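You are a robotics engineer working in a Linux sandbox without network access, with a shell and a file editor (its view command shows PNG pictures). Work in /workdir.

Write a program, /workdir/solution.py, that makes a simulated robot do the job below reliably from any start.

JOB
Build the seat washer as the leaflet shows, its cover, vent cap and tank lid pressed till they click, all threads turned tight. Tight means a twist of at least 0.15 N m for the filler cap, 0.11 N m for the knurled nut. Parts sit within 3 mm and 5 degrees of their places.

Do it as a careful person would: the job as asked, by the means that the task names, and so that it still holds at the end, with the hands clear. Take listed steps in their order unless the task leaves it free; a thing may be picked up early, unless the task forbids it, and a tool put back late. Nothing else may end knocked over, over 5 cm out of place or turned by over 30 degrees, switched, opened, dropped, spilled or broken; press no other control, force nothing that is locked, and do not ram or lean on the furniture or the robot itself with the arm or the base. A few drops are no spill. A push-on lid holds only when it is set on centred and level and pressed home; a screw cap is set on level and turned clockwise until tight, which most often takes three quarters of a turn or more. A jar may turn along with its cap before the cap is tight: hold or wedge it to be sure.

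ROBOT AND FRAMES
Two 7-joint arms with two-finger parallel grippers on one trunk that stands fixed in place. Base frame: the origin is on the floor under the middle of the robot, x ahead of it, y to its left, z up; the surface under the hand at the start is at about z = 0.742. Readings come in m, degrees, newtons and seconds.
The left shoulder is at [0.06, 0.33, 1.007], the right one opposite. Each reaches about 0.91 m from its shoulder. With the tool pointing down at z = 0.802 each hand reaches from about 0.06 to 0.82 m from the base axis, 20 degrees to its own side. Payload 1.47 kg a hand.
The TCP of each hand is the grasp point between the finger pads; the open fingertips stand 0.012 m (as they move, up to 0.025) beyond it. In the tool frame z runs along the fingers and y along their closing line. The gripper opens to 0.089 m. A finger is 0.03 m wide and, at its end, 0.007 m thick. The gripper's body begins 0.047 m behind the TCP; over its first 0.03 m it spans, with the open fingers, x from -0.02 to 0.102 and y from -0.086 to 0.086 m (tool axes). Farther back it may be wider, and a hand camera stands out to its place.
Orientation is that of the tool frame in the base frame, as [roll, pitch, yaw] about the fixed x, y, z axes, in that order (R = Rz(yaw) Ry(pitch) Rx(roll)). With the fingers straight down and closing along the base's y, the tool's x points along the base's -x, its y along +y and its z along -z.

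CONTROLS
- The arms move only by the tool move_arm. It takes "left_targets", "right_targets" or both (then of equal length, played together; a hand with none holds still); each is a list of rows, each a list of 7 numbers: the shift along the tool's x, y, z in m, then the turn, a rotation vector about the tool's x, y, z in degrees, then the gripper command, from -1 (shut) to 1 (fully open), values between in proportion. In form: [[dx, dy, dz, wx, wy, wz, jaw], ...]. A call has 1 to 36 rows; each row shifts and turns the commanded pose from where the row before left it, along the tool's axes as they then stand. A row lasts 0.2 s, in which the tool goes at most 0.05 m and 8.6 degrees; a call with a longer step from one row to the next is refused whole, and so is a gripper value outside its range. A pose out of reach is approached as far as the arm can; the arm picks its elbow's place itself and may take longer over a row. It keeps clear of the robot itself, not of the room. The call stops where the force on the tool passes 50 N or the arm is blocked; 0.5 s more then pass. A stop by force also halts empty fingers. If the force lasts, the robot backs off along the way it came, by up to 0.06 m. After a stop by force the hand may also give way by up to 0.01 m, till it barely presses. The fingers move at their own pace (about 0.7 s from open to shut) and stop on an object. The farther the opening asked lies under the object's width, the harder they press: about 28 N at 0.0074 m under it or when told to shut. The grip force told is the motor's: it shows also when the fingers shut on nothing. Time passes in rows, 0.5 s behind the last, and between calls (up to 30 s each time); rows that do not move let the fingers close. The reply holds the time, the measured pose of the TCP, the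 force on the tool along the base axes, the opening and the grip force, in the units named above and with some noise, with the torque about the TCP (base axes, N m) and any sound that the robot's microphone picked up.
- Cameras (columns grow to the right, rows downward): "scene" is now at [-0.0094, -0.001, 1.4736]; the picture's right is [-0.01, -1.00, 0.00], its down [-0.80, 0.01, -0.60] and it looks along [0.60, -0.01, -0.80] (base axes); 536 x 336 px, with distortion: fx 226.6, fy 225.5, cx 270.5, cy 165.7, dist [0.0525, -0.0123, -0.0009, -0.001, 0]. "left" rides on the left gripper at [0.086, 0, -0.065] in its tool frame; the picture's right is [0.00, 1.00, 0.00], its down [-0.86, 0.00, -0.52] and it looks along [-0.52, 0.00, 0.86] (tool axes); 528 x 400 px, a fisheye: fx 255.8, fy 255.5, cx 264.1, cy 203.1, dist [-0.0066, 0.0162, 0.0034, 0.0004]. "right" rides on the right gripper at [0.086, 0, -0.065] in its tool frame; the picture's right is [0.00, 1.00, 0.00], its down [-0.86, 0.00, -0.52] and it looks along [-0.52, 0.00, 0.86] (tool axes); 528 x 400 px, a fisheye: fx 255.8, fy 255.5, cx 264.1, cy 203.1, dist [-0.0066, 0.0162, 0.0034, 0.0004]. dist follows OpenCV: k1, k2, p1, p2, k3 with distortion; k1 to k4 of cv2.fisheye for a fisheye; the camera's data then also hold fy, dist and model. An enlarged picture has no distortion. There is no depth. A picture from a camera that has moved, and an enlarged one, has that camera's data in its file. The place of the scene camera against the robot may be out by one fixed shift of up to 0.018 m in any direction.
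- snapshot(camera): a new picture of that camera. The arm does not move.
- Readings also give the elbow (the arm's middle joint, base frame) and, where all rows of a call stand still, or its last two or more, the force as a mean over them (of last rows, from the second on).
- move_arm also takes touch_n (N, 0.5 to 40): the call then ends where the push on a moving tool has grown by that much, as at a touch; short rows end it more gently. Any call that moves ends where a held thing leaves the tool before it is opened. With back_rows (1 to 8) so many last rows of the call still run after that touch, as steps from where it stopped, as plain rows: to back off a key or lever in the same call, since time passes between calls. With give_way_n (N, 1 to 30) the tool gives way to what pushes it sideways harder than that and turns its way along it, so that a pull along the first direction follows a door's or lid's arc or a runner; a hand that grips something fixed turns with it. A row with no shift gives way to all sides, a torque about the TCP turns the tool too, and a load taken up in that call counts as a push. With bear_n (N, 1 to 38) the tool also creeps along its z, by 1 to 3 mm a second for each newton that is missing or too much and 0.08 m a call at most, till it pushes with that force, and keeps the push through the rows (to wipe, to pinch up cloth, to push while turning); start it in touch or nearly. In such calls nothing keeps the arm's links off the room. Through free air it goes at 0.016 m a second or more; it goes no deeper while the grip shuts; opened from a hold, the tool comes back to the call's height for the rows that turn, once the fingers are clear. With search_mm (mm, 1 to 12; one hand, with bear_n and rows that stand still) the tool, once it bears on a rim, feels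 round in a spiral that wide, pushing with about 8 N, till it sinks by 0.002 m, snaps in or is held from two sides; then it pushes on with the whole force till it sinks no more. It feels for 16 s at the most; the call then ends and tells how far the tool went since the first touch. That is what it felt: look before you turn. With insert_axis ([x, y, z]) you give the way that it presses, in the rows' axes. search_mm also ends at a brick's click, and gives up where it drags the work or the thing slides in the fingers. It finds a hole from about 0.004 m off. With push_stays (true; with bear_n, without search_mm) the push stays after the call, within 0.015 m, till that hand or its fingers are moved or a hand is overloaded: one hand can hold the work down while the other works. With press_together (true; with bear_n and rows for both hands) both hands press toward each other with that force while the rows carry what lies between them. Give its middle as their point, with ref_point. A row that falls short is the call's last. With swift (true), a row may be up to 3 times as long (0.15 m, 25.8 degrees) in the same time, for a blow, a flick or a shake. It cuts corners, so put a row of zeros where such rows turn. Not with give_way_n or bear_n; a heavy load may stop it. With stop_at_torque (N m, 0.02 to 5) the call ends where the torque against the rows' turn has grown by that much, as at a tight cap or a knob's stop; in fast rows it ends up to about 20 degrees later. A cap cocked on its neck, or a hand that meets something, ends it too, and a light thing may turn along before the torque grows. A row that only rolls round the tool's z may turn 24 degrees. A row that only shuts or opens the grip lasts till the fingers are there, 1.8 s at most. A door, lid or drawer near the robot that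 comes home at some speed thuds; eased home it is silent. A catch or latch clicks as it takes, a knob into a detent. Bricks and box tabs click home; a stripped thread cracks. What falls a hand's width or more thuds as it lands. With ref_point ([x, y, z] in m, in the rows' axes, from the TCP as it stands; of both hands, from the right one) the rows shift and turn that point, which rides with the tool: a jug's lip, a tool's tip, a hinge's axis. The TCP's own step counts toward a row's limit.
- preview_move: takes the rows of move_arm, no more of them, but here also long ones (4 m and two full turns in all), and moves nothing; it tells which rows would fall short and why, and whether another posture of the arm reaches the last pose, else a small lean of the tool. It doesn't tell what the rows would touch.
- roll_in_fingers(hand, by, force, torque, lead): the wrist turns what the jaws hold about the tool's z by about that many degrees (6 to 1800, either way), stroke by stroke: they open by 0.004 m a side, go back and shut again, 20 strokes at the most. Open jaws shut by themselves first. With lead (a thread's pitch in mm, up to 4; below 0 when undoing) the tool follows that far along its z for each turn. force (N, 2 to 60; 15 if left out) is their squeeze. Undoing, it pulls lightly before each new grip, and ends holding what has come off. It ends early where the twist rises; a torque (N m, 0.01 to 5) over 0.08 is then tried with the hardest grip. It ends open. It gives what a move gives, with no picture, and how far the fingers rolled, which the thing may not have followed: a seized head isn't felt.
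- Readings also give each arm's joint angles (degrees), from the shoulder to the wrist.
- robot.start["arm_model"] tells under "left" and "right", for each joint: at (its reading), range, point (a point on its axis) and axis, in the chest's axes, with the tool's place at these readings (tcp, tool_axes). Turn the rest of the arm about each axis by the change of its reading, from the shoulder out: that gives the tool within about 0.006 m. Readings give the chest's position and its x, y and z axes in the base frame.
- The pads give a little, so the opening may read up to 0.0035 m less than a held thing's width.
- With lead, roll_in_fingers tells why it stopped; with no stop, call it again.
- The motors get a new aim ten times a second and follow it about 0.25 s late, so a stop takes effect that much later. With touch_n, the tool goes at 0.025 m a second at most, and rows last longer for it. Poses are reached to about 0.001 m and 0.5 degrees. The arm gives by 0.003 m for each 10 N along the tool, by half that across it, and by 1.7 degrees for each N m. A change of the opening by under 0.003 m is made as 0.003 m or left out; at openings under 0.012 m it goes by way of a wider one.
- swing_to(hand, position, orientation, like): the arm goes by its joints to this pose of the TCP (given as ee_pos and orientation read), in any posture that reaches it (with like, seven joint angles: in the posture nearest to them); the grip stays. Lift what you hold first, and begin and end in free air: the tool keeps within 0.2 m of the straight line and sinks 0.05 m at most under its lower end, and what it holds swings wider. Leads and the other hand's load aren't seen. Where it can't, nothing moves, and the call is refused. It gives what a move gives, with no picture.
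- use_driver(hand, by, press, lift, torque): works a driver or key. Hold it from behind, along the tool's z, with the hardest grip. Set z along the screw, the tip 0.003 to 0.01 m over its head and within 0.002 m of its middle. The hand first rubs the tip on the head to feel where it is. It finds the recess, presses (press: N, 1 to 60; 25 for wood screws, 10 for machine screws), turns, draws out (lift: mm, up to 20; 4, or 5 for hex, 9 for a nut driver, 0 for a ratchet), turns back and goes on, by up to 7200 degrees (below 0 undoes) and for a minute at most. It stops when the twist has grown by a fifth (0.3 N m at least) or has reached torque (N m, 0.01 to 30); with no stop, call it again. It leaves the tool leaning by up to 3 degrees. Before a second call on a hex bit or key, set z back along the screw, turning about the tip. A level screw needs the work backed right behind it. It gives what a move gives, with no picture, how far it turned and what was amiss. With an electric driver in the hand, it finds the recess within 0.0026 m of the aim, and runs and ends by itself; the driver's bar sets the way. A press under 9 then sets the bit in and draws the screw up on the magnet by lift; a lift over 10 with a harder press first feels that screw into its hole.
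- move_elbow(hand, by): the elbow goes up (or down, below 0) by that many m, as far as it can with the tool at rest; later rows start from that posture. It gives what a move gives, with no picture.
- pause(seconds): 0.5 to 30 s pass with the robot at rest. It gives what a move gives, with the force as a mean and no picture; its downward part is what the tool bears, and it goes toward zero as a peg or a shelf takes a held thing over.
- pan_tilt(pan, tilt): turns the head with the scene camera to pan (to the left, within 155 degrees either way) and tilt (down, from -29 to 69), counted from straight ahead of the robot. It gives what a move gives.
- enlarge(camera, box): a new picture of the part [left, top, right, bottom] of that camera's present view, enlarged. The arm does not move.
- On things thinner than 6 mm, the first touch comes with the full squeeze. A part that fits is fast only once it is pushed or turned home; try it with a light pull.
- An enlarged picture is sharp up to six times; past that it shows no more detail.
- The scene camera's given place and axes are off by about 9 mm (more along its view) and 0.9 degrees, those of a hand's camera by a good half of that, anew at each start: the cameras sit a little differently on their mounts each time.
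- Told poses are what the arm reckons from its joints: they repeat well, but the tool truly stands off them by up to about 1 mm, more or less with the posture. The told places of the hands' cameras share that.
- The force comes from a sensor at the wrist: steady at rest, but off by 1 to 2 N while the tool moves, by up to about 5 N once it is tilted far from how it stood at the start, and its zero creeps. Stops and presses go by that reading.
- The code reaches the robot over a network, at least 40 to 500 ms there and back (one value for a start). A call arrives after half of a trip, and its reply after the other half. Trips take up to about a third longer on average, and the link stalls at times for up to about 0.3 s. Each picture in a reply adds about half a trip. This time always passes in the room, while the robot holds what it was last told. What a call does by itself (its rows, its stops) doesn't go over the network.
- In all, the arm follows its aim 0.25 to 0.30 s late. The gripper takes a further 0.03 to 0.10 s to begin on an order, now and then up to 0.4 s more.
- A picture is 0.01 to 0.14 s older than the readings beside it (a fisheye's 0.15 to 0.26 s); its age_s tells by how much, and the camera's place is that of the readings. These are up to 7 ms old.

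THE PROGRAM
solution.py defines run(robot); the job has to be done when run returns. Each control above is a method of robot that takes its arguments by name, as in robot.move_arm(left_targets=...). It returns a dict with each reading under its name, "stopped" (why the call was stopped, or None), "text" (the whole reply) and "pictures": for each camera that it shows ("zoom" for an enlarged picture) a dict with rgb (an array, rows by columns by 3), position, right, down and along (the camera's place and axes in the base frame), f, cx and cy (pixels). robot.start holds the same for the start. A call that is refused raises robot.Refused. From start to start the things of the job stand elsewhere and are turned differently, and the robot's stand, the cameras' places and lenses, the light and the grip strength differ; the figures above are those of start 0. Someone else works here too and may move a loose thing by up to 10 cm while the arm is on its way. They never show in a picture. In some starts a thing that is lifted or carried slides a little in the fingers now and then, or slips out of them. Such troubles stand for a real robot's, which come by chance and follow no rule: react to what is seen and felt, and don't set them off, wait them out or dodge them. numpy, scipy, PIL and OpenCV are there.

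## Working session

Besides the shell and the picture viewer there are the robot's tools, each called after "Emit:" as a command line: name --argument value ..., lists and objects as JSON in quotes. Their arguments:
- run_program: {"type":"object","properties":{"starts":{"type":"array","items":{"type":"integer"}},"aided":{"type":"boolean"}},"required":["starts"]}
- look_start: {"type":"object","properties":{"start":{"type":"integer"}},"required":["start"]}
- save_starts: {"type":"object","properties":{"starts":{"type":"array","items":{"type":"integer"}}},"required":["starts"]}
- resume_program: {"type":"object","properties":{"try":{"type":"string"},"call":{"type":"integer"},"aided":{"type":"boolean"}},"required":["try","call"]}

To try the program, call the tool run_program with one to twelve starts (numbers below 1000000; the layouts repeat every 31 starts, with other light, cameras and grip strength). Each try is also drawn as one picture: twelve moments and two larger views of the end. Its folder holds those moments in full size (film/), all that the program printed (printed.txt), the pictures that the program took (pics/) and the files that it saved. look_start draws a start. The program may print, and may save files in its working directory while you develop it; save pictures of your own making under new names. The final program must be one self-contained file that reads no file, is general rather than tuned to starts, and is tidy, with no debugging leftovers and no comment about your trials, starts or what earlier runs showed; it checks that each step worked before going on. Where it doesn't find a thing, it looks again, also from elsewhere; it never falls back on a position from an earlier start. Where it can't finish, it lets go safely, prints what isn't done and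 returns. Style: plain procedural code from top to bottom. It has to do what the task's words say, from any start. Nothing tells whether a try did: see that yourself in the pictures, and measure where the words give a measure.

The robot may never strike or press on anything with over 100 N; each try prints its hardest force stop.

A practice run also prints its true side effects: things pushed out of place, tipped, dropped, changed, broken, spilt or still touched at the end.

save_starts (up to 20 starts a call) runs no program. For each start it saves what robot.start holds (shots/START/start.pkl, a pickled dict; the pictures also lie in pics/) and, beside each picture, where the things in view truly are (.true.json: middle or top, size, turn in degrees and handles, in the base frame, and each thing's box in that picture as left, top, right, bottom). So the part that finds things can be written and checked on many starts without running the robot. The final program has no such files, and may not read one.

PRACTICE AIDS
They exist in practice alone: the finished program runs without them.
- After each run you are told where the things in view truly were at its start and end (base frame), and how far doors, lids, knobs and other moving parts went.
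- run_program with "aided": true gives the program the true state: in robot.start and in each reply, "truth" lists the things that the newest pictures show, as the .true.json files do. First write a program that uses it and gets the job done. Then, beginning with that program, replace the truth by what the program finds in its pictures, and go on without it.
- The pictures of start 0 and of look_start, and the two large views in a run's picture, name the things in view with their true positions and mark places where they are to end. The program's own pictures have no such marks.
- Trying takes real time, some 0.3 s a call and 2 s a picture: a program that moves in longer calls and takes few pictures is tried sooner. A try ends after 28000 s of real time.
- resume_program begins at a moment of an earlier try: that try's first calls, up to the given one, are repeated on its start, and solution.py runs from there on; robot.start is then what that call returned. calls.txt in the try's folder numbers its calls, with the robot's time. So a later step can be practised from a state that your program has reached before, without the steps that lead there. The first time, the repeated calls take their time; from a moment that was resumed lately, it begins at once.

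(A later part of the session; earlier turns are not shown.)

```bash
cd /workdir; cat src/a_geometry.py src/b_models.py
```

```text
"""Builds the seat washer in the order of its leaflet.

Every part has a small model of solids, edges and colours. The hand cameras are
first calibrated on their own fingers, then the models are matched to pictures
to find the parts, to see how a part sits in the fingers and where it must go.
Lengths are in mm and angles in degrees; a pose is a 4 x 4 matrix.
"""
import cv2
import numpy as np
from scipy.spatial.transform import Rotation

X, Y, Z = np.eye(3)


# ---------------------------------------------------------------- poses

def shift(x=0.0, y=0.0, z=0.0):
    pose = np.eye(4)
    pose[:3, 3] = x, y, z
    return pose


def turn(vector, about=(0, 0, 0)):
    """A turn by a rotation vector about a point."""
    pose = np.eye(4)
    pose[:3, :3] = Rotation.from_rotvec(vector, degrees=True).as_matrix()
    pose[:3, 3] = about - pose[:3, :3] @ about
    return pose


def inverse(pose):
    return np.linalg.inv(pose)


def carry(pose, points):
    return np.asarray(points, float) @ pose[:3, :3].T + pose[:3, 3]


def turn_of(pose):
    return Rotation.from_matrix(pose[:3, :3]).as_rotvec(degrees=True)


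def unit(vector):
    return vector / (np.linalg.norm(vector, axis=-1, keepdims=True) + 1e-12)


def wrap(angle):
    return (angle + 180) % 360 - 180


def bearing(vector):
    return np.degrees(np.arctan2(vector[1], vector[0]))


def angle_between(a, b):
    return np.degrees(np.arccos(np.clip(unit(a) @ unit(b), -1, 1)))


def levelled(pose):
    """The pose with its z axis set upright."""
    return shift(*pose[:3, 3]) @ turn(Z * bearing(pose[:3, 0]))


# ---------------------------------------------------------------- shapes

def tube(radius, low, high, wall=999, at=(0, 0)):
    return [1, *at, radius, radius, low, high, wall]


def block(half_x, half_y, low, high, wall=999, at=(0, 0)):
    return [0, *at, half_x, half_y, low, high, wall]


def distance(solids, points):
    """Signed distance of points from a union of tubes and blocks."""
    is_round, x, y, half_x, half_y, low, high, wall = np.asarray(solids, float).T
    dx = np.abs(points[..., :1] - x)
    dy = np.abs(points[..., 1:2] - y)
    side = np.where(is_round > 0, np.hypot(dx, dy) - half_x, corner(dx - half_x, dy - half_y))
    side = np.maximum(side, -side - wall)
    return corner(side, np.maximum(low - points[..., 2:], points[..., 2:] - high)).min(-1)


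def corner(a, b):
    return np.hypot(np.maximum(a, 0), np.maximum(b, 0)) + np.minimum(np.maximum(a, b), 0)


def ring(radius, z, count=36, at=(0, 0)):
    """Edge samples, each a point and the edge's direction there."""
    a = (np.arange(count) + 0.5) * 2 * np.pi / count
    return np.c_[at[0] + radius * np.cos(a), at[1] + radius * np.sin(a), np.full(count, z),
                 -np.sin(a), np.cos(a), np.zeros(count)]


def line(a, b, count):
    a, b = np.array(a, float), np.array(b, float)
    share = np.linspace(0, 1, count + 2)[1:-1, None]
    return np.c_[a + share * (b - a), np.tile(unit(b - a), (count, 1))]


def oblong(half_x, half_y, z, count=10, at=(0, 0), cut=0):
    x, y = at
    sides = []
    for s in (-1, 1):
        sides.append(line((x - half_x + cut, y + s * half_y, z), (x + half_x - cut, y + s * half_y, z), count))
        sides.append(line((x + s * half_x, y - half_y + cut, z), (x + s * half_x, y + half_y - cut, z), count))
    return np.vstack(sides)


def posts(half_x, half_y, low, high, count=6):
    return np.vstack([line((s * half_x, t * half_y, low), (s * half_x, t * half_y, high), count)
                      for s in (-1, 1) for t in (-1, 1)])


# ---------------------------------------------------------------- the parts
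# A part's frame has its origin in the middle of its foot and z up. "walls" are
# round walls (radius, low, high), whose outline depends on the point of view.

def shape(solids, edges, walls=()):
    solids = np.array(solids, float)
    return {"solids": solids, "edges": np.vstack(edges), "walls": walls, "height": solids[:, 6].max(),
            "radius": np.where(solids[:, 0] > 0, solids[:, 3] + np.hypot(solids[:, 1], solids[:, 2]),
                               np.hypot(*(np.abs(solids[:, 1:3]) + solids[:, 3:5]).T)).max()}


CLEAN_SIDE, DIRTY_SIDE, HOLDER = (-94.3, 0), (94.3, 0), (0, -52.1)
POCKETS = (CLEAN_SIDE, DIRTY_SIDE)

SHAPES = {
    "base": shape(
        [block(135, 70, 0, 24), tube(25.1, 22, 48, 3), tube(14.1, 22, 45, 3.6, HOLDER), block(12, 7, 22, 27, at=(0, 50))]
        + [block(34, 51, 22, 48, 3.8, at) for at in POCKETS] + [tube(5.3, 22, 30, at=at) for at in POCKETS]
        + [block(30, 5, 22, 32, at=(at[0], y)) for at in POCKETS for y in (-42.4, 42.4)],
        [oblong(135, 70, 22.4, 12, cut=12), ring(22.1, 47.9), ring(25.15, 47.9),
         ring(10.5, 45, 20, HOLDER), ring(14.1, 45, 20, HOLDER)]
        + [oblong(30.15, 47.1, 48, 8, at) for at in POCKETS] + [oblong(34, 50.95, 48, 8, at) for at in POCKETS]
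        + [ring(5.3, 30, 12, at) for at in POCKETS]),
    "seal": shape([tube(12.9, 0, 8.5, 7)], [ring(12.9, 8.5, 48), ring(5.9, 7.7), ring(12.9, 0.3)], [(12.9, 0, 8.5)]),
    "boot": shape([tube(21.3, 0, 36, 2.9), tube(21, 0, 4)],
                  [ring(21.2, 36, 60), ring(19, 36, 48), ring(20.8, 0)], [(21.3, 2, 35)]),
    "motor": shape([tube(17.8, 0, 54), tube(6, 54, 56.5), tube(2.9, 56, 81)],
                   [ring(17.8, 53.3, 48), ring(6, 55.5, 20), ring(2.6, 80.8, 12), ring(17.8, 4), ring(17.5, 0.3)],
                   [(17.8, 4, 53), (2.9, 58, 80)]),
    "impeller": shape([tube(23.4, 0, 12, 20)],
                      [ring(23.4, 12, 60), ring(11.9, 12), ring(8, 12, 24), ring(3.4, 11.8, 16), ring(23.4, 0)]),
    "nut": shape([tube(10.8, 0, 13, 7.4)], [ring(10.8, 13, 48), ring(3.4, 12.8, 24), ring(10.8, 0)], [(10.8, 0, 13)]),
    "cover": shape([tube(29, 0, 97, 3), tube(25.8, 96, 104, 3.5), tube(26, 92, 95)],
                   [ring(25.8, 104, 48), ring(22.5, 103.5, 48), ring(28.8, 96.7, 48), ring(28.8, 0.5, 48)], [(29, 1, 96)]),
    "foam": shape([tube(21.8, 0, 16.6), tube(20.6, 16, 18)], [ring(20.6, 18, 48), ring(21.8, 16.6, 48), ring(21.6, 0)],
                  [(21.8, 1, 16)]),
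    "vent": shape([tube(29.2, 0, 21), tube(28.2, 20, 22)],
                  [ring(28.2, 22, 48), ring(29.3, 0)] + [ring(r, 22, 24) for r in (21, 18.8, 15.8, 13.6, 10.5, 8.3)],
                  [(29.2, 1, 21)]),
    "clean": shape([block(29.3, 46.5, 0, 95), tube(16, 95, 114, 4.1)],
                   [oblong(29.3, 46.5, 94.8, 12, cut=3), oblong(29.3, 46.5, 0.5, 6, cut=3), posts(29, 46.2, 2, 93),
                    ring(16, 114), ring(11.9, 113.3), ring(16, 96)], [(16, 97, 114)]),
    "strainer": shape([tube(10.6, 0, 15), tube(15.4, 15, 22.4), tube(14.8, 22, 23)],
                      [ring(14.8, 23), ring(15.4, 15), ring(10.6, 0, 20)] + [ring(r, 23, 20) for r in (10.9, 9.7, 8.1, 7)],
                      [(15.4, 15, 22)]),
    "cap": shape([tube(20.8, 0, 23), tube(20, 22, 24)], [ring(20, 24, 48), ring(20.8, 23, 48), ring(20.8, 0)],
                 [(20.8, 1, 23)]),
    "waste": shape([block(29.5, 46.5, 0, 96, 2.7), tube(6.7, 0, 69), tube(4.5, 69, 87)],
                   [oblong(29.5, 46.5, 96, 12), oblong(26.8, 43.8, 96, 8), oblong(29.5, 46.5, 0, 6),
                    posts(29.5, 46.5, 2, 95), ring(4.5, 87, 16)], [(4.5, 70, 86)]),
    "float": shape([tube(14.9, 0, 18, 9.7)], [ring(14.9, 18, 48), ring(5.2, 17.1), ring(14.6, 0)], [(14.9, 0, 18)]),
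    "lid": shape([block(26, 43, 0, 6), block(29.5, 46.5, 6, 9.3), block(7.2, 24, 9, 27.6)],
                 [oblong(29.5, 46.5, 9, 14, cut=2), oblong(7.2, 24, 27.4, 8, cut=1)]),
    "nozzle": shape([tube(9.8, 0, 45), block(18, 6.3, 45, 62), block(27, 6.3, 62, 80), block(25.2, 4.1, 80, 87.4)],
                    [oblong(25.2, 4.1, 87.4, 8), oblong(25.2, 4.1, 80, 8), oblong(27.1, 6.3, 79.5, 6, cut=2), ring(9.8, 0, 20)]
                    + [line((s * 9.8, t * 6.3, 45), (s * 27, t * 6.3, 72.4), 6) for s in (-1, 1) for t in (-1, 1)],
                    [(9.8, 1, 40)]),
}


# ---------------------------------------------------------------- the hand

FULLY_OPEN = 88.8
CAMERA_MOUNT = np.array([[0, -0.8558, -0.5173, 86.3], [1, 0, 0, 0], [0, -0.5173, 0.8558, -64.4], [0, 0, 0, 1]])


def fingertip(gap):
    """How far the fingertips stand beyond the TCP; the linkage swings them out as they close."""
    return np.sqrt(55 ** 2 - (gap / 2 - 9) ** 2) - 29.9


def hand_shape(gap):
    """The fingers and the body as the hand's own camera sees them."""
    tip, solids, edges = fingertip(gap), [block(20, 50, -120, -47)], []
    for s in (-1, 1):
        pad = s * gap / 2
        solids += [block(15.5, 3.5, tip - 38, tip, at=(0, pad + s * 3.5)),
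                   block(7, 4, tip - 38, tip - 8, at=(0, pad + s * 10.5)),
                   block(15, 18, tip - 70, tip - 35, at=(0, pad + s * 18))]
        edges += [line((14.32, pad + s * 3, tip), (14.32, pad + s * 6.5, tip), 8),
                  line((15.65, pad + s * 7.03, tip - 2), (15.65, pad + s * 7.03, tip - 13), 10),
                  line((12, pad, tip - 1), (-12, pad, tip - 1), 12),
                  line((-14.38, pad, tip - 3.5), (-14.38, pad, tip - 31.5), 12)]
        if gap < 30:
            edges += [line((6.73, pad + s * 14.29, tip - 10.5), (6.73, pad + s * 14.29, tip - 23.5), 8),
                      line((13.37, pad + s * 0.2, tip - 1), (13.37, pad + s * 1.6, tip - 1), 3)]
    return shape(solids, edges)


def hand_balls(gap):
    """Balls (x, y, z, radius) that fill the hand: fingers, linkage, body, wrist and camera."""
    tip, balls = fingertip(gap), []
    for s in (-1, 1):
        pad = s * gap / 2
        balls += [(x, pad + s * 3.5, tip - z, 3.5) for x in (-12.5, -4, 4, 12.5) for z in (3.5, 14, 26)]
        balls += [(x, pad + s * 10, tip - z, 4.5) for x in (-3, 3) for z in (13, 25)]
        balls += [(x, pad + s * y, tip - z, r) for x in (-7, 7) for y, z, r in ((9, 41, 9), (19, 52, 10), (30, 62, 12))]
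        balls += [(x, s * y, -62, 15) for x in (-6, 6) for y in (12, 36)] + [(0, s * 13, -110, 38)]
    balls += [(0, 0, -150, 42), (0, 0, -195, 44), (0, 0, -247, 62), (88, 0, -68, 19), (60, 0, -90, 10), (-41, 0, -88, 19)]
    return np.array(balls)
```

```bash
cd /workdir; cat src/c_vision.py
```

```text
# ---------------------------------------------------------------- matching models to pictures
# A picture is an enlarged (pinhole) view with the camera's pose and the hand it rides on.

def pixels(picture, points):
    local = carry(inverse(picture["camera"]), points)
    return local[..., :2] / np.maximum(local[..., 2:], 1.0) * picture["f"] + picture["centre"]


def sample(image, at):
    at = np.asarray(at, np.float32)
    flat = at.reshape(-1, at.shape[-2], 2)
    found = [cv2.remap(image, flat[k:k + 30000], None, cv2.INTER_LINEAR, borderMode=cv2.BORDER_REPLICATE)
             for k in range(0, len(flat), 30000)]
    return np.concatenate(found).reshape(at.shape[:-1] + image.shape[2:])


def in_frame(picture, at):
    return ((at > 3) & (at < np.array(picture["rgb"].shape[1::-1]) - 4)).all(-1)


def pixels_per_mm(picture, point):
    return picture["f"] / max(carry(inverse(picture["camera"]), point)[2], 30)


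def develop(picture):
    """Adds a smoothed copy with the shadows lifted, and its level of noise."""
    tone = cv2.GaussianBlur(16 * np.sqrt(picture["rgb"].astype(np.float32) + 8), (0, 0), 0.8)
    noise = np.median(np.linalg.norm(np.diff(tone, axis=1), axis=2))
    return dict(picture, tone=tone, noise=max(noise, 0.6), fields={})


def unhidden(points, eye, model, pose, margin):
    """Which points are seen from the eye past a body, found by marching along the lines of sight."""
    points, eye = carry(inverse(pose), points), carry(inverse(pose), eye)
    ray, length = unit(eye - points), np.linalg.norm(eye - points, axis=1)
    to_middle = Z * model["height"] / 2 - points
    nearest = np.clip((to_middle * ray).sum(1), 0, length)
    size = np.hypot(model["radius"], np.abs(model["solids"][:, 5:7] - model["height"] / 2).max())
    live = np.flatnonzero(np.linalg.norm(to_middle - nearest[:, None] * ray, axis=1) < size)
    seen, gone = np.ones(len(points), bool), np.full(len(points), 0.8)
    for _ in range(45):
        if not len(live):
            break
        gap = distance(model["solids"], points[live] + ray[live] * gone[live, None])
        seen[live[gap < margin]] = False
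        gone[live] += np.maximum(gap, 0.7)
        live = live[(gap >= margin) & (gone[live] < np.minimum(length[live] - 20, nearest[live] + size))]
    return seen


def outline(picture, model, pose, others):
    """The model's edge samples that the picture should show."""
    eye = picture["camera"][:3, 3]
    local = carry(inverse(pose), eye)
    edges = [model["edges"]]
    for radius, low, high in model["walls"]:
        if np.hypot(*local[:2]) > 1.5 * radius:
            for s in (-1, 1):
                a = np.arctan2(local[1], local[0]) + s * np.arccos(radius / np.hypot(*local[:2]))
                foot = radius * np.array([np.cos(a), np.sin(a), 0])
                edges.append(line(foot + Z * low, foot + Z * high, int(np.clip((high - low) / 3, 3, 20))))
    edges = np.vstack(edges)
    edges = edges[in_frame(picture, pixels(picture, carry(pose, edges[:, :3])))]
    if others is None:
        return edges
    edges = edges[unhidden(carry(pose, edges[:, :3]), eye, model, pose, -0.35)]
    for body, place in [(hand_shape(picture["gap"]), picture["tool"]), *others]:
        edges = edges[unhidden(carry(pose, edges[:, :3]), eye, body, place, -0.1)]
    return edges


def edge_normals(picture, pose, edges):
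    at = pixels(picture, carry(pose, edges[:, :3]))
    along = unit(pixels(picture, carry(pose, edges[:, :3] + 0.1 * edges[:, 3:])) - at)
    return at, along[:, ::-1] * (1, -1)


def edge_field(picture, level):
    """The direction of edges (as a doubled angle) in the picture made smaller by 2 ** (level / 2)."""
    if level not in picture["fields"]:
        factor = 2 ** (-level / 2)
        small = cv2.resize(picture["tone"], None, fx=factor, fy=factor, interpolation=cv2.INTER_AREA)
        dx, dy = cv2.Sobel(small, -1, 1, 0) / 8, cv2.Sobel(small, -1, 0, 1) / 8
        xx, yy, xy = (dx * dx).sum(2), (dy * dy).sum(2), (dx * dy).sum(2)
        field = np.dstack([xx - yy, 2 * xy]) / (xx + yy + 25 + 4 * np.median(xx + yy))[..., None]
        field[[0, -1]], field[:, [0, -1]] = 0, 0
        picture["fields"][level] = cv2.GaussianBlur(field, (0, 0), 0.7), factor
    return picture["fields"][level]


def sweep(pictures, model, poses, shifts, step, others=()):
    """Tries each pose with each shift and returns the one whose edges run most like the pictures'."""
    best = (-np.inf, poses[0])
    for pose in poses:
        total, count = np.zeros(len(shifts)), 0
        for picture in pictures:
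            edges = outline(picture, model, pose, others)
            if len(edges) < 8:
                continue
            scale = pixels_per_mm(picture, carry(pose, Z * model["height"]))
            field, factor = edge_field(picture, max(0, int(round(2 * np.log2(scale * step / 1.3)))))
            normal = edge_normals(picture, pose, edges)[1]
            wanted = np.c_[normal[:, 0] ** 2 - normal[:, 1] ** 2, 2 * normal[:, 0] * normal[:, 1]]
            at = pixels(picture, carry(pose, edges[:, :3]) + shifts[:, None])
            total += (sample(field, (at + 0.5) * factor - 0.5) * wanted).sum((1, 2))
            count += len(edges)
        if count and total.max() / count > best[0]:
            best = (total.max() / count, shift(*shifts[total.argmax()]) @ pose)
    return best[1]


def grid(step, *spans):
    """Shifts on a grid; each span is a direction and how far to go along it either way."""
    shifts = np.zeros((1, 3))
    for direction, reach in spans:
        count = int(np.ceil(reach / step))
        shifts = (shifts[:, None] + np.arange(-count, count + 1)[:, None] * step * direction).reshape(-1, 3)
    return shifts


def nearest_edges(picture, at, normal, window):
    """For each sample: how far along its normal the likeliest edge lies, in pixels, and its strength."""
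    steps = np.arange(-np.ceil(window) - 1, np.ceil(window) + 1.1, 0.5)
    spots = at[:, None] + normal[:, None] * steps[:, None]
    along = normal[:, None, ::-1] * (1, -1)
    profile = sum(sample(picture["tone"], spots + k * along) for k in (-1.2, 0, 1.2)) / 3
    slope, steps = np.linalg.norm(profile[:, 2:] - profile[:, :-2], axis=2), steps[1:-1]
    peaks = (slope[:, 1:-1] > slope[:, :-2]) & (slope[:, 1:-1] >= slope[:, 2:])
    merit = peaks * np.minimum(slope[:, 1:-1], 25) ** 0.7 * np.exp(-1.5 * (steps[1:-1] / window) ** 2)
    rows, k = np.arange(len(at)), merit.argmax(1) + 1
    before, top, after = slope[rows, k - 1], slope[rows, k], slope[rows, k + 1]
    between = 0.25 * (before - after) / np.minimum(before - 2 * top + after, -1e-6)
    return steps[k] + np.clip(between, -0.25, 0.25), top * (merit.max(1) > 0) / picture["noise"]


def refine(views, pose, slack, others=(), axes=np.eye(3), expected=None, windows=(1.5, 1.0, 0.6, 0.4, 0.4)):
    """Fits a pose to the edges in views, which are pairs of a picture and a model.

    slack tells how far the pose may stray from the expected one: three shifts along
    the axes and three turns about them. Returns the pose, the share of the model's
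    edges that were found, and how many were in view.
    """
    expected = pose if expected is None else expected
    middle = Z * views[0][1]["height"] * 0.7
    share, count = 0.0, 0
    for window in windows:
        pivot, rows, found = carry(pose, middle), [], []
        for picture, model in views:
            edges = outline(picture, model, pose, others)
            if not len(edges):
                continue
            scale = pixels_per_mm(picture, pivot)
            at, normal = edge_normals(picture, pose, edges)
            miss, strength = nearest_edges(picture, at, normal, max(window * scale, 1.5))
            points = carry(pose, edges[:, :3])
            moves = [np.broadcast_to(a, points.shape) for a in axes.T] + [np.cross(np.radians(a), points - pivot) for a in axes.T]
            slopes = np.array([((pixels(picture, points + 0.01 * m) - at) * normal).sum(1) * 100 for m in moves]).T
            scatter = np.hypot(0.3, 0.1 * scale)
            rows.append(np.c_[slopes / scatter, miss / scatter, np.clip((strength - 1.5) / 3, 0, 1)])
            found.append((strength > 2.2) & (np.abs(miss) < 2.5 * scatter))
        if not rows:
            return pose, 0.0, 0
        rows, found = np.vstack(rows), np.concatenate(found)
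        share, count = found.mean(), len(found)
        slopes, miss, trust = rows[:, :6], rows[:, 6], rows[:, 7] * min(1, 60 / count)
        strayed = np.r_[(pivot - carry(expected, middle)) @ axes, turn_of(pose @ inverse(expected)) @ axes]
        stiffness, change = 1 / np.square(slack), np.zeros(6)
        for _ in range(6):
            weight = trust / (1 + ((miss - slopes @ change) / (1 + 2 * window)) ** 2) ** 2
            change = np.linalg.solve(slopes.T * weight @ slopes + np.diag(stiffness),
                                     slopes.T * weight @ miss - stiffness * strayed)
        pose = shift(*axes @ change[:3]) @ turn(axes @ change[3:], pivot) @ pose
    return pose, share, count
```

```bash
cd /workdir; cat src/d_motion.py src/e_looking.py
```

```text
# ---------------------------------------------------------------- moving the arms

SIDE = {"left": 1, "right": -1}
now = {}      # the robot, its last reply, the cameras' mounts and the openings asked of the grippers
things = {}   # name -> kind, pose and whether it has been fitted to the washer


class Trouble(Exception):
    """A step went wrong and has to be tried afresh."""


def call(control, **arguments):
    reply = getattr(now["robot"], control)(**arguments)
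    if "clock" in reply:
        now["reply"] = reply
    return reply


def tool(hand):
    pose = shift(*np.array(now["reply"][hand + "_ee_pos"]) * 1000)
    pose[:3, :3] = Rotation.from_euler("xyz", now["reply"][hand + "_orientation"], degrees=True).as_matrix()
    return pose


def opening(hand):
    return now["reply"][hand + "_finger_gap"] * 1000


def shoulder(hand):
    return np.array([60, 330 * SIDE[hand], 1007])


def pointing(heading, tilt):
    """The fingers down with the camera toward the heading, and tilted to point that way."""
    return turn(Z * heading) @ turn(-Y * tilt) @ turn(X * 180)


def outward(hand, poses):
    """The bearing of the wrist from the shoulder."""
    return bearing((poses[..., :3, 3] - 247 * poses[..., :3, 2] - shoulder(hand)).T)


def wrist_roll(hand, poses):
    """How far the hand is rolled from the middle of its range, where the camera faces outward."""
    return wrap(bearing(poses[..., :3, 1].T) + 90 - outward(hand, poses))


def spare_reach(hand, poses):
    along = poses[..., :3, 2]
    to_wrist = poses[..., :3, 3] - 247 * along - shoulder(hand)
    height = (to_wrist * along).sum(-1)
    return 648.9 - np.hypot(np.linalg.norm(to_wrist - height[..., None] * along, axis=-1) - 76, height)


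def leaned(hand, pose):
    """The pose, leaned outward about the TCP as far as it takes to reach it."""
    axis = np.cross(unit((pose[:3, 3] - shoulder(hand)) * (1, 1, 0)), Z)
    for _ in range(40):
        if spare_reach(hand, pose) > 6:
            break
        pose = turn(axis, pose[:3, 3]) @ pose
    return pose


def between(hand, start, end, share):
    """A pose on the way from start to end; the wrist rolls the way round that keeps it off its stop."""
    roll = wrist_roll(hand, end) - wrist_roll(hand, start) + outward(hand, end) - outward(hand, start)
    pose = turn(Z * roll * share) @ turn(turn_of(turn(-Z * roll) @ end @ inverse(start)) * share) @ start
    pose[:3, 3] = start[:3, 3] + share * (end[:3, 3] - start[:3, 3])
    return pose


def way(hand, start, end, step, bend):
    """The poses of the rows from start to end, at most step and bend apart."""
    roll = abs(wrist_roll(hand, end) - wrist_roll(hand, start))
    count = int(max(np.linalg.norm(end[:3, 3] - start[:3, 3]) / step, roll / bend / 2)) + 1
    while True:
        poses = [start] + [leaned(hand, between(hand, start, end, k / count)) for k in range(1, count)] + [end]
        if count > 100 or all(np.linalg.norm(turn_of(b @ inverse(a))) < bend for a, b in zip(poses, poses[1:])):
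            return poses[1:]
        count += 1


def row(hand, change=np.eye(4)):
    jaw = np.clip(2 * now["asked"][hand] / FULLY_OPEN - 1, -1, 1)
    return [float(value) for value in (*change[:3, 3] / 1000, *turn_of(change), jaw)]


def move(hand, *goals, step=45, bend=8.4, rest=0, **options):
    """Moves through the goals, then rests for some rows. Returns the reply."""
    poses = [tool(hand)]
    for goal in goals:
        poses += way(hand, poses[-1], goal, step, bend)
    rows = [row(hand, inverse(a) @ b) for a, b in zip(poses, poses[1:])] + [row(hand)] * rest
    for first in range(0, len(rows), 36):
        reply = call("move_arm", **{hand + "_targets": rows[first:first + 36]}, **options)
        if reply["stopped"]:
            break
    return reply


def miss(hand, goal):
    """How far the tool is from the goal, counting a degree as a millimetre."""
    change = inverse(tool(hand)) @ goal
    return np.linalg.norm(np.r_[change[:3, 3], turn_of(change)])


def go(hand, *goals, step=45, within=8):
    """Moves through free air and corrects until the tool is that near the last goal."""
    for _ in range(4):
        if move(hand, *goals, step=step, rest=2)["stopped"]:
            raise Trouble("the arm was stopped on its way")
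        goals = goals[-1:]
        if miss(hand, goals[0]) < within:
            return
    if miss(hand, goals[0]) > within + 2:
        raise Trouble("the arm can't reach there")


def grip(hand, *gaps):
    """Sets the fingers to one opening after the other and lets them come to rest."""
    rows = []
    for now["asked"][hand] in gaps:
        rows += [row(hand)] * 2
    call("move_arm", **{hand + "_targets": rows + [row(hand)]})


def raised(pose, by):
    return shift(z=by) @ pose


def at_height(hand, pose, height):
    return leaned(hand, raised(pose, now["floor"] + height - pose[2, 3]))


def swing(hand, pose):
    """Swings the empty hand, high over the table, to a pose with the elbow up."""
    if tool(hand)[2, 3] < now["floor"] + HIGH - 10:
        go(hand, at_height(hand, tool(hand), HIGH))
    like = [-SIDE[hand] * outward(hand, pose), -10, 0, 100, 0, 60, SIDE[hand] * wrist_roll(hand, pose)]
    orientation = Rotation.from_matrix(pose[:3, :3]).as_euler("xyz", degrees=True)
    try:
        call("swing_to", hand=hand, position=(pose[:3, 3] / 1000).tolist(), orientation=orientation.tolist(),
             like=[float(angle) for angle in like])
    except now["robot"].Refused:
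        go(hand, pose)


def park(hand):
    pose = shift(380, 500 * SIDE[hand], now["floor"] + 300) @ pointing(0, 14)
    if miss(hand, pose) > 30:
        swing(hand, pose)


def take_turn(hand):
    """Gets the other hand out of this one's way."""
    park("left" if hand == "right" else "right")


HIGH = 250
# ---------------------------------------------------------------- looking

def enlarged(hand, box):
    zoom = call("enlarge", camera=hand, box=[int(side) for side in box])["pictures"]["zoom"]
    return develop({"rgb": zoom["rgb"], "f": zoom["f"], "centre": np.array([zoom["cx"], zoom["cy"]]),
                    "camera": tool(hand) @ now["mount"][hand], "tool": tool(hand), "gap": opening(hand)})


def look(hand, point, size):
    """A picture round a point, size pixels of the fisheye wide."""
    local = carry(inverse(tool(hand) @ now["mount"][hand]), point)
    middle = (264, 203) + 256 * unit(local[:2]) * np.arctan2(np.hypot(*local[:2]), local[2])
    corner_at = np.clip(middle - size / 2, 0, (528 - size, 400 - size))
    return enlarged(hand, [*corner_at, *corner_at + size])


def calibrate(hand):
    """Finds where the camera truly sits on the hand, from the outline of the fingers at two openings."""
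    now["mount"][hand], views = CAMERA_MOUNT, []
    for gap, box in ((20, (199, 180, 329, 310)), (FULLY_OPEN, (124, 190, 404, 400))):
        grip(hand, gap)
        views.append((dict(enlarged(hand, box), camera=CAMERA_MOUNT), hand_shape(opening(hand))))
    now["mount"][hand] = mount_from(views)


def mount_from(views):
    best = (0, np.eye(4))
    for depth in np.arange(-12, 13, 2.0):
        right, down, _ = CAMERA_MOUNT[:3, :3].T
        pose = shift(*unit(Z * fingertip(20) - CAMERA_MOUNT[:3, 3]) * depth)
        pose = sweep([views[0][0]], views[0][1], [pose], grid(0.8, (right, 13), (down, 13)), 0.8, None)
        pose, share, _ = refine(views, pose, (8, 8, 8, 0.8, 0.8, 0.8), None, expected=np.eye(4),
                                windows=(1.5, 1.5, 1.0, 0.6, 0.4, 0.3))
        if share > best[0]:
            best = (share, pose)
    return inverse(best[1]) @ CAMERA_MOUNT


def body(name):
    return SHAPES[things[name]["kind"]], things[name]["pose"]


def bodies(*without):
    return [body(name) for name in things if name not in without]


def middle_of(name):
    model, pose = body(name)
    return carry(pose, Z * model["height"] / 2)


def relocate(name, pose):
    """Puts a thing at a new pose in the robot's mind; what is fitted to the base goes with it."""
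    change = pose @ inverse(things[name]["pose"])
    things[name]["pose"] = pose
    if name == "base":
        for thing in things.values():
            if thing["fitted"]:
                thing["pose"] = change @ thing["pose"]


def sight(picture, name, reach, slack, step=0.7):
    """Looks for a thing within reach of where it is thought to be. Returns the share of its edges that were found."""
    model, pose = body(name)
    others = bodies(name)
    found = sweep([picture], model, [pose], grid(step, (X, reach), (Y, reach)), step, others)
    expected = shift(*(found - pose)[:3, 3] * (reach > 2)) @ pose
    found, share, count = refine([(picture, model)], found, slack, others, expected=expected)
    if count < 20 or share < FOUND:
        return 0
    relocate(name, found)
    return share


def sight_held(picture, name, in_hand):
    """Finds how a part sits in the fingers. It may have slid along them or turned between them."""
    kind, others, hand_pose = things[name]["kind"], bodies(name), picture["tool"]
    squash = np.diag([1, min(picture["gap"] / HOLDS[kind][0], 1) if kind in SOFT else 1, 1, 1])
    axes, expected = hand_pose[:3, :3], hand_pose @ squash @ in_hand
    pose, share, _ = refine([(picture, SHAPES[kind])], expected, (0.5, 0.3, 0.3, 0.5, 1.0, 1.0), others, axes, expected)
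    things[name]["pose"] = pose @ inverse(expected) @ hand_pose @ in_hand
    return share


FOUND = 0.35
SOFT = ("seal", "foam", "boot")
```

```bash
cd /workdir; cat src/f_planning.py src/g_handling.py src/h_threads.py
```

```text
# ---------------------------------------------------------------- planning
# How a kind of part is held: its width, the heights over its foot between which the pads touch it,
# the bearing of the line that the fingers close along (None: any), the squeeze in mm, the most tilt.

HOLDS = {
    "seal": (25.8, 1.2, 8.5, None, 2.8, 12),
    "boot": (42.6, 27.5, 36, None, 3.5, 12),
    "motor": (35.6, 35, 54, None, 8, 24),
    "impeller": (46.8, 1.5, 12, None, 8, 16),
    "nut": (21.6, 4, 13, None, 14, 16),
    "cover": (58, 74, 97, None, 8, 24),
    "foam": (43.6, 9, 18, None, 3.5, 12),
    "vent": (58.4, 4, 21, None, 8, 20),
    "clean": (58.6, 68, 95, 0, 8, 24),
    "strainer": (30.8, 16, 23, None, 6, 12),
    "cap": (41.6, 5, 23, None, 8, 20),
    "waste": (59, 70, 96, 0, 8, 24),
    "float": (29.8, 5, 18, None, 6, 16),
    "lid": (14.4, 11, 27.5, 0, 8, 20),
    "nozzle": (54.2, 62, 80, 0, 8, 20),
}
LEEWAY = 14   # how much wider than a part the fingers are opened round it


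def hold(kind, spin, tilt):
    """The tool's pose on a part, in the part's frame."""
    width, low, high, *_ = HOLDS[kind]
    tip = low + 13 * np.sin(np.radians(abs(tilt)))
    middle = (tip + high) / 2
    depth = (middle - tip) / np.cos(np.radians(tilt))
    return shift(z=middle) @ pointing(spin, tilt) @ shift(z=depth - fingertip(width))


def spins(kind, step=15):
    closing = HOLDS[kind][3]
    return np.arange(0, 360, step) if closing is None else np.array([closing - 90, closing + 90])


def room(poses, gap, others):
    """For each pose of the tool, how near the hand comes to the other things."""
    balls = hand_balls(gap)
    points = np.einsum("nij,bj->nbi", poses[:, :3, :3], balls[:, :3]) + poses[:, None, :3, 3]
    nearest = np.full(points.shape[:2], 40.0)
    for model, pose in others:
        local = carry(inverse(pose), points)
        near = ((np.hypot(local[..., 0], local[..., 1]) < model["radius"] + balls[:, 3] + 40)
                & (np.abs(local[..., 2] - model["height"] / 2) < model["height"] / 2 + balls[:, 3] + 40))
        gaps = distance(model["solids"], local[near]) - np.broadcast_to(balls[:, 3], near.shape)[near]
        nearest[near] = np.minimum(nearest[near], gaps)
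    over_table = np.where(balls[:, 3] > 5, points[..., 2] - balls[:, 3] - now["floor"], 40)
    return np.minimum(nearest, over_table).min(1)


def trespass(poses):
    """How far the hand stands out over the area of the parts, where it isn't known what stands."""
    balls = hand_balls(60)
    points = np.einsum("nij,bj->nbi", poses[:, :3, :3], balls[:, :3]) + poses[:, None, :3, 3]
    low, high = now["area"]
    beyond = np.maximum(np.maximum(low[1] - points[..., 1], points[..., 1] - high[1]), points[..., 0] - high[0])
    return np.maximum(beyond + balls[:, 3] - 0.5 * np.maximum(points[..., 2] - now["floor"] - 150, 0), 0).max(1)


def view_blocked(poses, point, others):
    """For each pose of the tool, whether something stands between its camera and a point."""
    eyes = (poses @ CAMERA_MOUNT)[:, None, :3, 3]
    points = point + (eyes - point) * np.linspace(0.3, 0.9, 7)[:, None]
    return np.min([distance(model["solids"], carry(inverse(pose), points)).min(1) for model, pose in others], 0) < 2


def costs(hand, poses, gap, others, point, rise):
    """How bad each pose of the tool is for working at a point, coming from rise above it."""
    reach = np.minimum(spare_reach(hand, poses), spare_reach(hand, raised(poses, rise)))
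    roll = np.abs(wrist_roll(hand, poses))
    cost = np.where((reach > 4) & (roll < 150), 0.0, np.inf)
    live = np.isfinite(cost)
    if live.any():
        poses, reach, roll = poses[live], reach[live], roll[live]
        free = np.min([room(raised(poses, by), gap, others) for by in (0, rise / 2, rise)], 0)
        cost[live] = (np.where(free > 0.5, 60 / (np.maximum(free, 0) + 1), np.inf) + 60 / reach + (roll / 90) ** 3
                      + trespass(poses) / 5 + 6 * view_blocked(poses, point, others))
    return cost


def plan(name, goal, rise):
    """Chooses the hand, its hold on a part, and the part's pose at the goal. Returns the cost too."""
    kind, start = things[name]["kind"], things[name]["pose"]
    width, _, high, _, _, most_tilt = HOLDS[kind]
    others, best = bodies(name), (np.inf, None, None, None)
    for tilt in np.arange(-most_tilt, most_tilt + 1, 4):
        holds = np.array([hold(kind, spin, tilt) for spin in spins(kind)])
        for hand in SIDE:
            taking = costs(hand, start @ holds, width + LEEWAY + 4, others, carry(start, Z * high), 30)
            if np.isfinite(taking.min()):
                leaving = costs(hand, goal @ holds, width + 8, others, carry(goal, Z * rise), rise + 8)
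                cost = taking.min() + leaving.min() + (tilt / 6) ** 2 + 2 * (tilt != 0)
                if cost < best[0]:
                    chosen = holds[taking.argmin()]
                    best = (cost, hand, chosen, goal @ holds[leaving.argmin()] @ inverse(chosen))
    return best
# ---------------------------------------------------------------- handling parts
# The leaflet's steps: the part, what it sits on, its place there, how far above
# that place it first meets anything, the push that seats it, and how it is made fast.

STEPS = [
    ("first seal", "base", (*CLEAN_SIDE, 24), 8, 8, None),
    ("second seal", "base", (*DIRTY_SIDE, 24), 8, 8, None),
    ("boot", "base", (0, 0, 24), 26, 8, None),
    ("motor", "boot", (0, 0, 4), 32, 10, None),
    ("impeller", "motor", (0, 0, 57.5), 24, 8, None),
    ("nut", "motor", (0, 0, 69.5), 12, 4, "thread"),
    ("cover", "base", (0, 0, 24), 86, 30, "click"),
    ("foam", "cover", (0, 0, 96), 8, 5, None),
    ("vent", "cover", (0, 0, 97), 18, 30, "click"),
    ("clean", "base", (*CLEAN_SIDE, 32), 16, 12, None),
    ("strainer", "clean", (0, 0, 99), 15, 5, None),
    ("cap", "clean", (0, 0, 102), 21, 5, "thread"),
    ("waste", "base", (*DIRTY_SIDE, 32), 16, 12, None),
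    ("float", "waste", (0, 0, 69), 28, 4, None),
    ("lid", "waste", (0, 0, 90), 6, 30, "click"),
    ("nozzle", "base", (*HOLDER, 24), 23, 8, None),
]


def place_of(step, like=None):
    """Where a step's part belongs; of the poses that come to the same, the one turned most like another."""
    name, parent, place = step[:3]
    pose = things[parent]["pose"] @ shift(*place)
    if like is None:
        return pose
    spin = bearing((inverse(pose) @ like)[:3, 0])
    return pose @ turn(Z * (spin if HOLDS[things[name]["kind"]][3] is None else 180 * np.round(spin / 180)))


def pick(name, hand, chosen):
    """Takes a part and returns its pose in the tool's frame."""
    width, low, high, _, squeeze, _ = HOLDS[things[name]["kind"]]
    now["asked"][hand] = width + LEEWAY
    rise = high - low + 10
    go(hand, leaned(hand, raised(things[name]["pose"] @ chosen, 120)), raised(things[name]["pose"] @ chosen, rise))
    if not sight(look(hand, middle_of(name), 200), name, 6, (3, 3, 0.7, 0.2, 0.2, 3)):
        raise Trouble("it isn't where it was")
    grasp = things[name]["pose"] @ chosen
    go(hand, raised(grasp, rise), within=1)
    move(hand, grasp, step=5, rest=2, touch_n=5)
    if miss(hand, grasp) > 3:
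        raise Trouble("the fingers met something")
    grip(hand, width + 2, width - squeeze)
    if not holding(name, hand):
        raise Trouble("the fingers missed it")
    seen = inverse(tool(hand)) @ things[name]["pose"]
    in_hand = turn(Y * turn_of(seen @ chosen)[1]) @ inverse(chosen)
    in_hand[:3, 3] = seen[:3, 3] * (1, 0, 1)
    return in_hand


def holding(name, hand):
    return abs(opening(hand) + 1.5 - HOLDS[things[name]["kind"]][0]) < 5


def convey(name, hand, in_hand, goal):
    """Carries a part over whatever stands near its way, and lowers it to the goal."""
    start, end = tool(hand), goal @ inverse(in_hand)
    track = np.linspace(start[:2, 3], end[:2, 3], 12)
    tops = [carry(pose, Z * model["height"])[2] for model, pose in bodies(name)
            if np.linalg.norm(track - pose[:2, 3], axis=1).min() < model["radius"] + 100]
    level = max(*tops, goal[2, 3]) + 20
    go(hand, raised(start, 25), step=15, within=99)
    go(hand, leaned(hand, raised(start, level - (start @ in_hand)[2, 3])), leaned(hand, raised(end, level - goal[2, 3])), end)
    things[name]["pose"] = tool(hand) @ in_hand


def line_up(step, hand, in_hand, rise):
    """Sees the held part and its place in one picture and brings the one right over the other."""
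    name, parent = step[:2]
    picture = look(hand, carry(place_of(step), Z * step[3]), 280)
    if not sight(picture, "base", 5, (3, 3, 1.5, 0.2, 0.2, 1)):
        raise Trouble("the base isn't where it was")
    if parent != "base":
        sight(picture, parent, 1.4, (0.7, 0.7, 0.2, 0.5, 0.5, 1))
    sight_held(picture, name, in_hand)
    in_hand = inverse(picture["tool"]) @ things[name]["pose"]
    seat = place_of(step, things[name]["pose"])
    go(hand, seat @ shift(z=rise) @ inverse(in_hand), within=0.7)
    return in_hand, seat


def proud(hand, in_hand, seat):
    """How far the held part stands over its seat."""
    return (inverse(seat) @ tool(hand) @ in_hand)[2, 3]


def press(hand, axis, force, rows, **options):
    return call("move_arm", **{hand + "_targets": [row(hand)] * rows}, bear_n=force,
                insert_axis=(axis @ tool(hand)[:3, :3]).tolist(), **options)


def let_go(name, hand):
    grip(hand, HOLDS[things[name]["kind"]][0] + 8)
    go(hand, raised(tool(hand), 35), step=12, within=99)
# ---------------------------------------------------------------- threads
# For each thread: its pitch, and the twist to turn it to, which lies well over the one asked for.

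THREADS = {"nut": (1.0, 0.16), "cap": (3.0, 0.24)}


def strokes_for(name, hand, seat):
    """The longest clockwise run of holds, 10 degrees apart, in which the hand can turn a part on its seat."""
    kind, others, best = things[name]["kind"], bodies(name), []
    facing = outward(hand, seat @ hold(kind, 0, 0)) - bearing(seat[:3, 0])
    for tilt in np.arange(0, HOLDS[kind][5] + 1, 4):
        holds = np.array([hold(kind, facing + roll, tilt) for roll in range(140, -141, -10)])
        poses = seat @ holds
        good = ((spare_reach(hand, raised(poses, 8)) > 5) & (np.abs(wrist_roll(hand, poses)) < 150)
                & (room(poses, HOLDS[kind][0] + 10, others) > 0.5))
        for first in range(len(good)):
            count = np.argmin(np.r_[good[first:], False])
            if count > len(best) + 1:
                best = holds[first:first + count]
    if len(best) < 6:
        raise Trouble("there is no room to turn it")
    return best


def twist(hand, pose):
    """The torque with which a held part resists a clockwise turn about its axis."""
    lever = (tool(hand) - pose)[:3, 3] / 1000
    torque = now["reply"][hand + "_wrist_torque"] + np.cross(lever, now["reply"][hand + "_contact_force"])
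    return torque @ pose[:3, 2]


def take_hold(name, hand, pose):
    """Lets go of a part on its thread, rolls back round it and grips it again."""
    width, squeeze = HOLDS[name][0], HOLDS[name][4]
    grip(hand, width + 10)
    move(hand, *arc(hand, name, pose), bend=21, rest=2, swift=True)
    go(hand, pose, within=1.2)
    grip(hand, width - squeeze)


def arc(hand, name, end):
    """Poses that lead the hand round a part's axis to the end pose."""
    middle, start = things[name]["pose"], tool(hand)
    roll = wrist_roll(hand, end) - wrist_roll(hand, start) + outward(hand, end) - outward(hand, start)
    unrolled = turn(-middle[:3, 2] * roll, middle[:3, 3]) @ end
    shares = np.linspace(0, 1, int(abs(roll) / 20) + 2)[1:]
    return [turn(middle[:3, 2] * roll * k, middle[:3, 3]) @ between(hand, start, unrolled, k) for k in shares]
```

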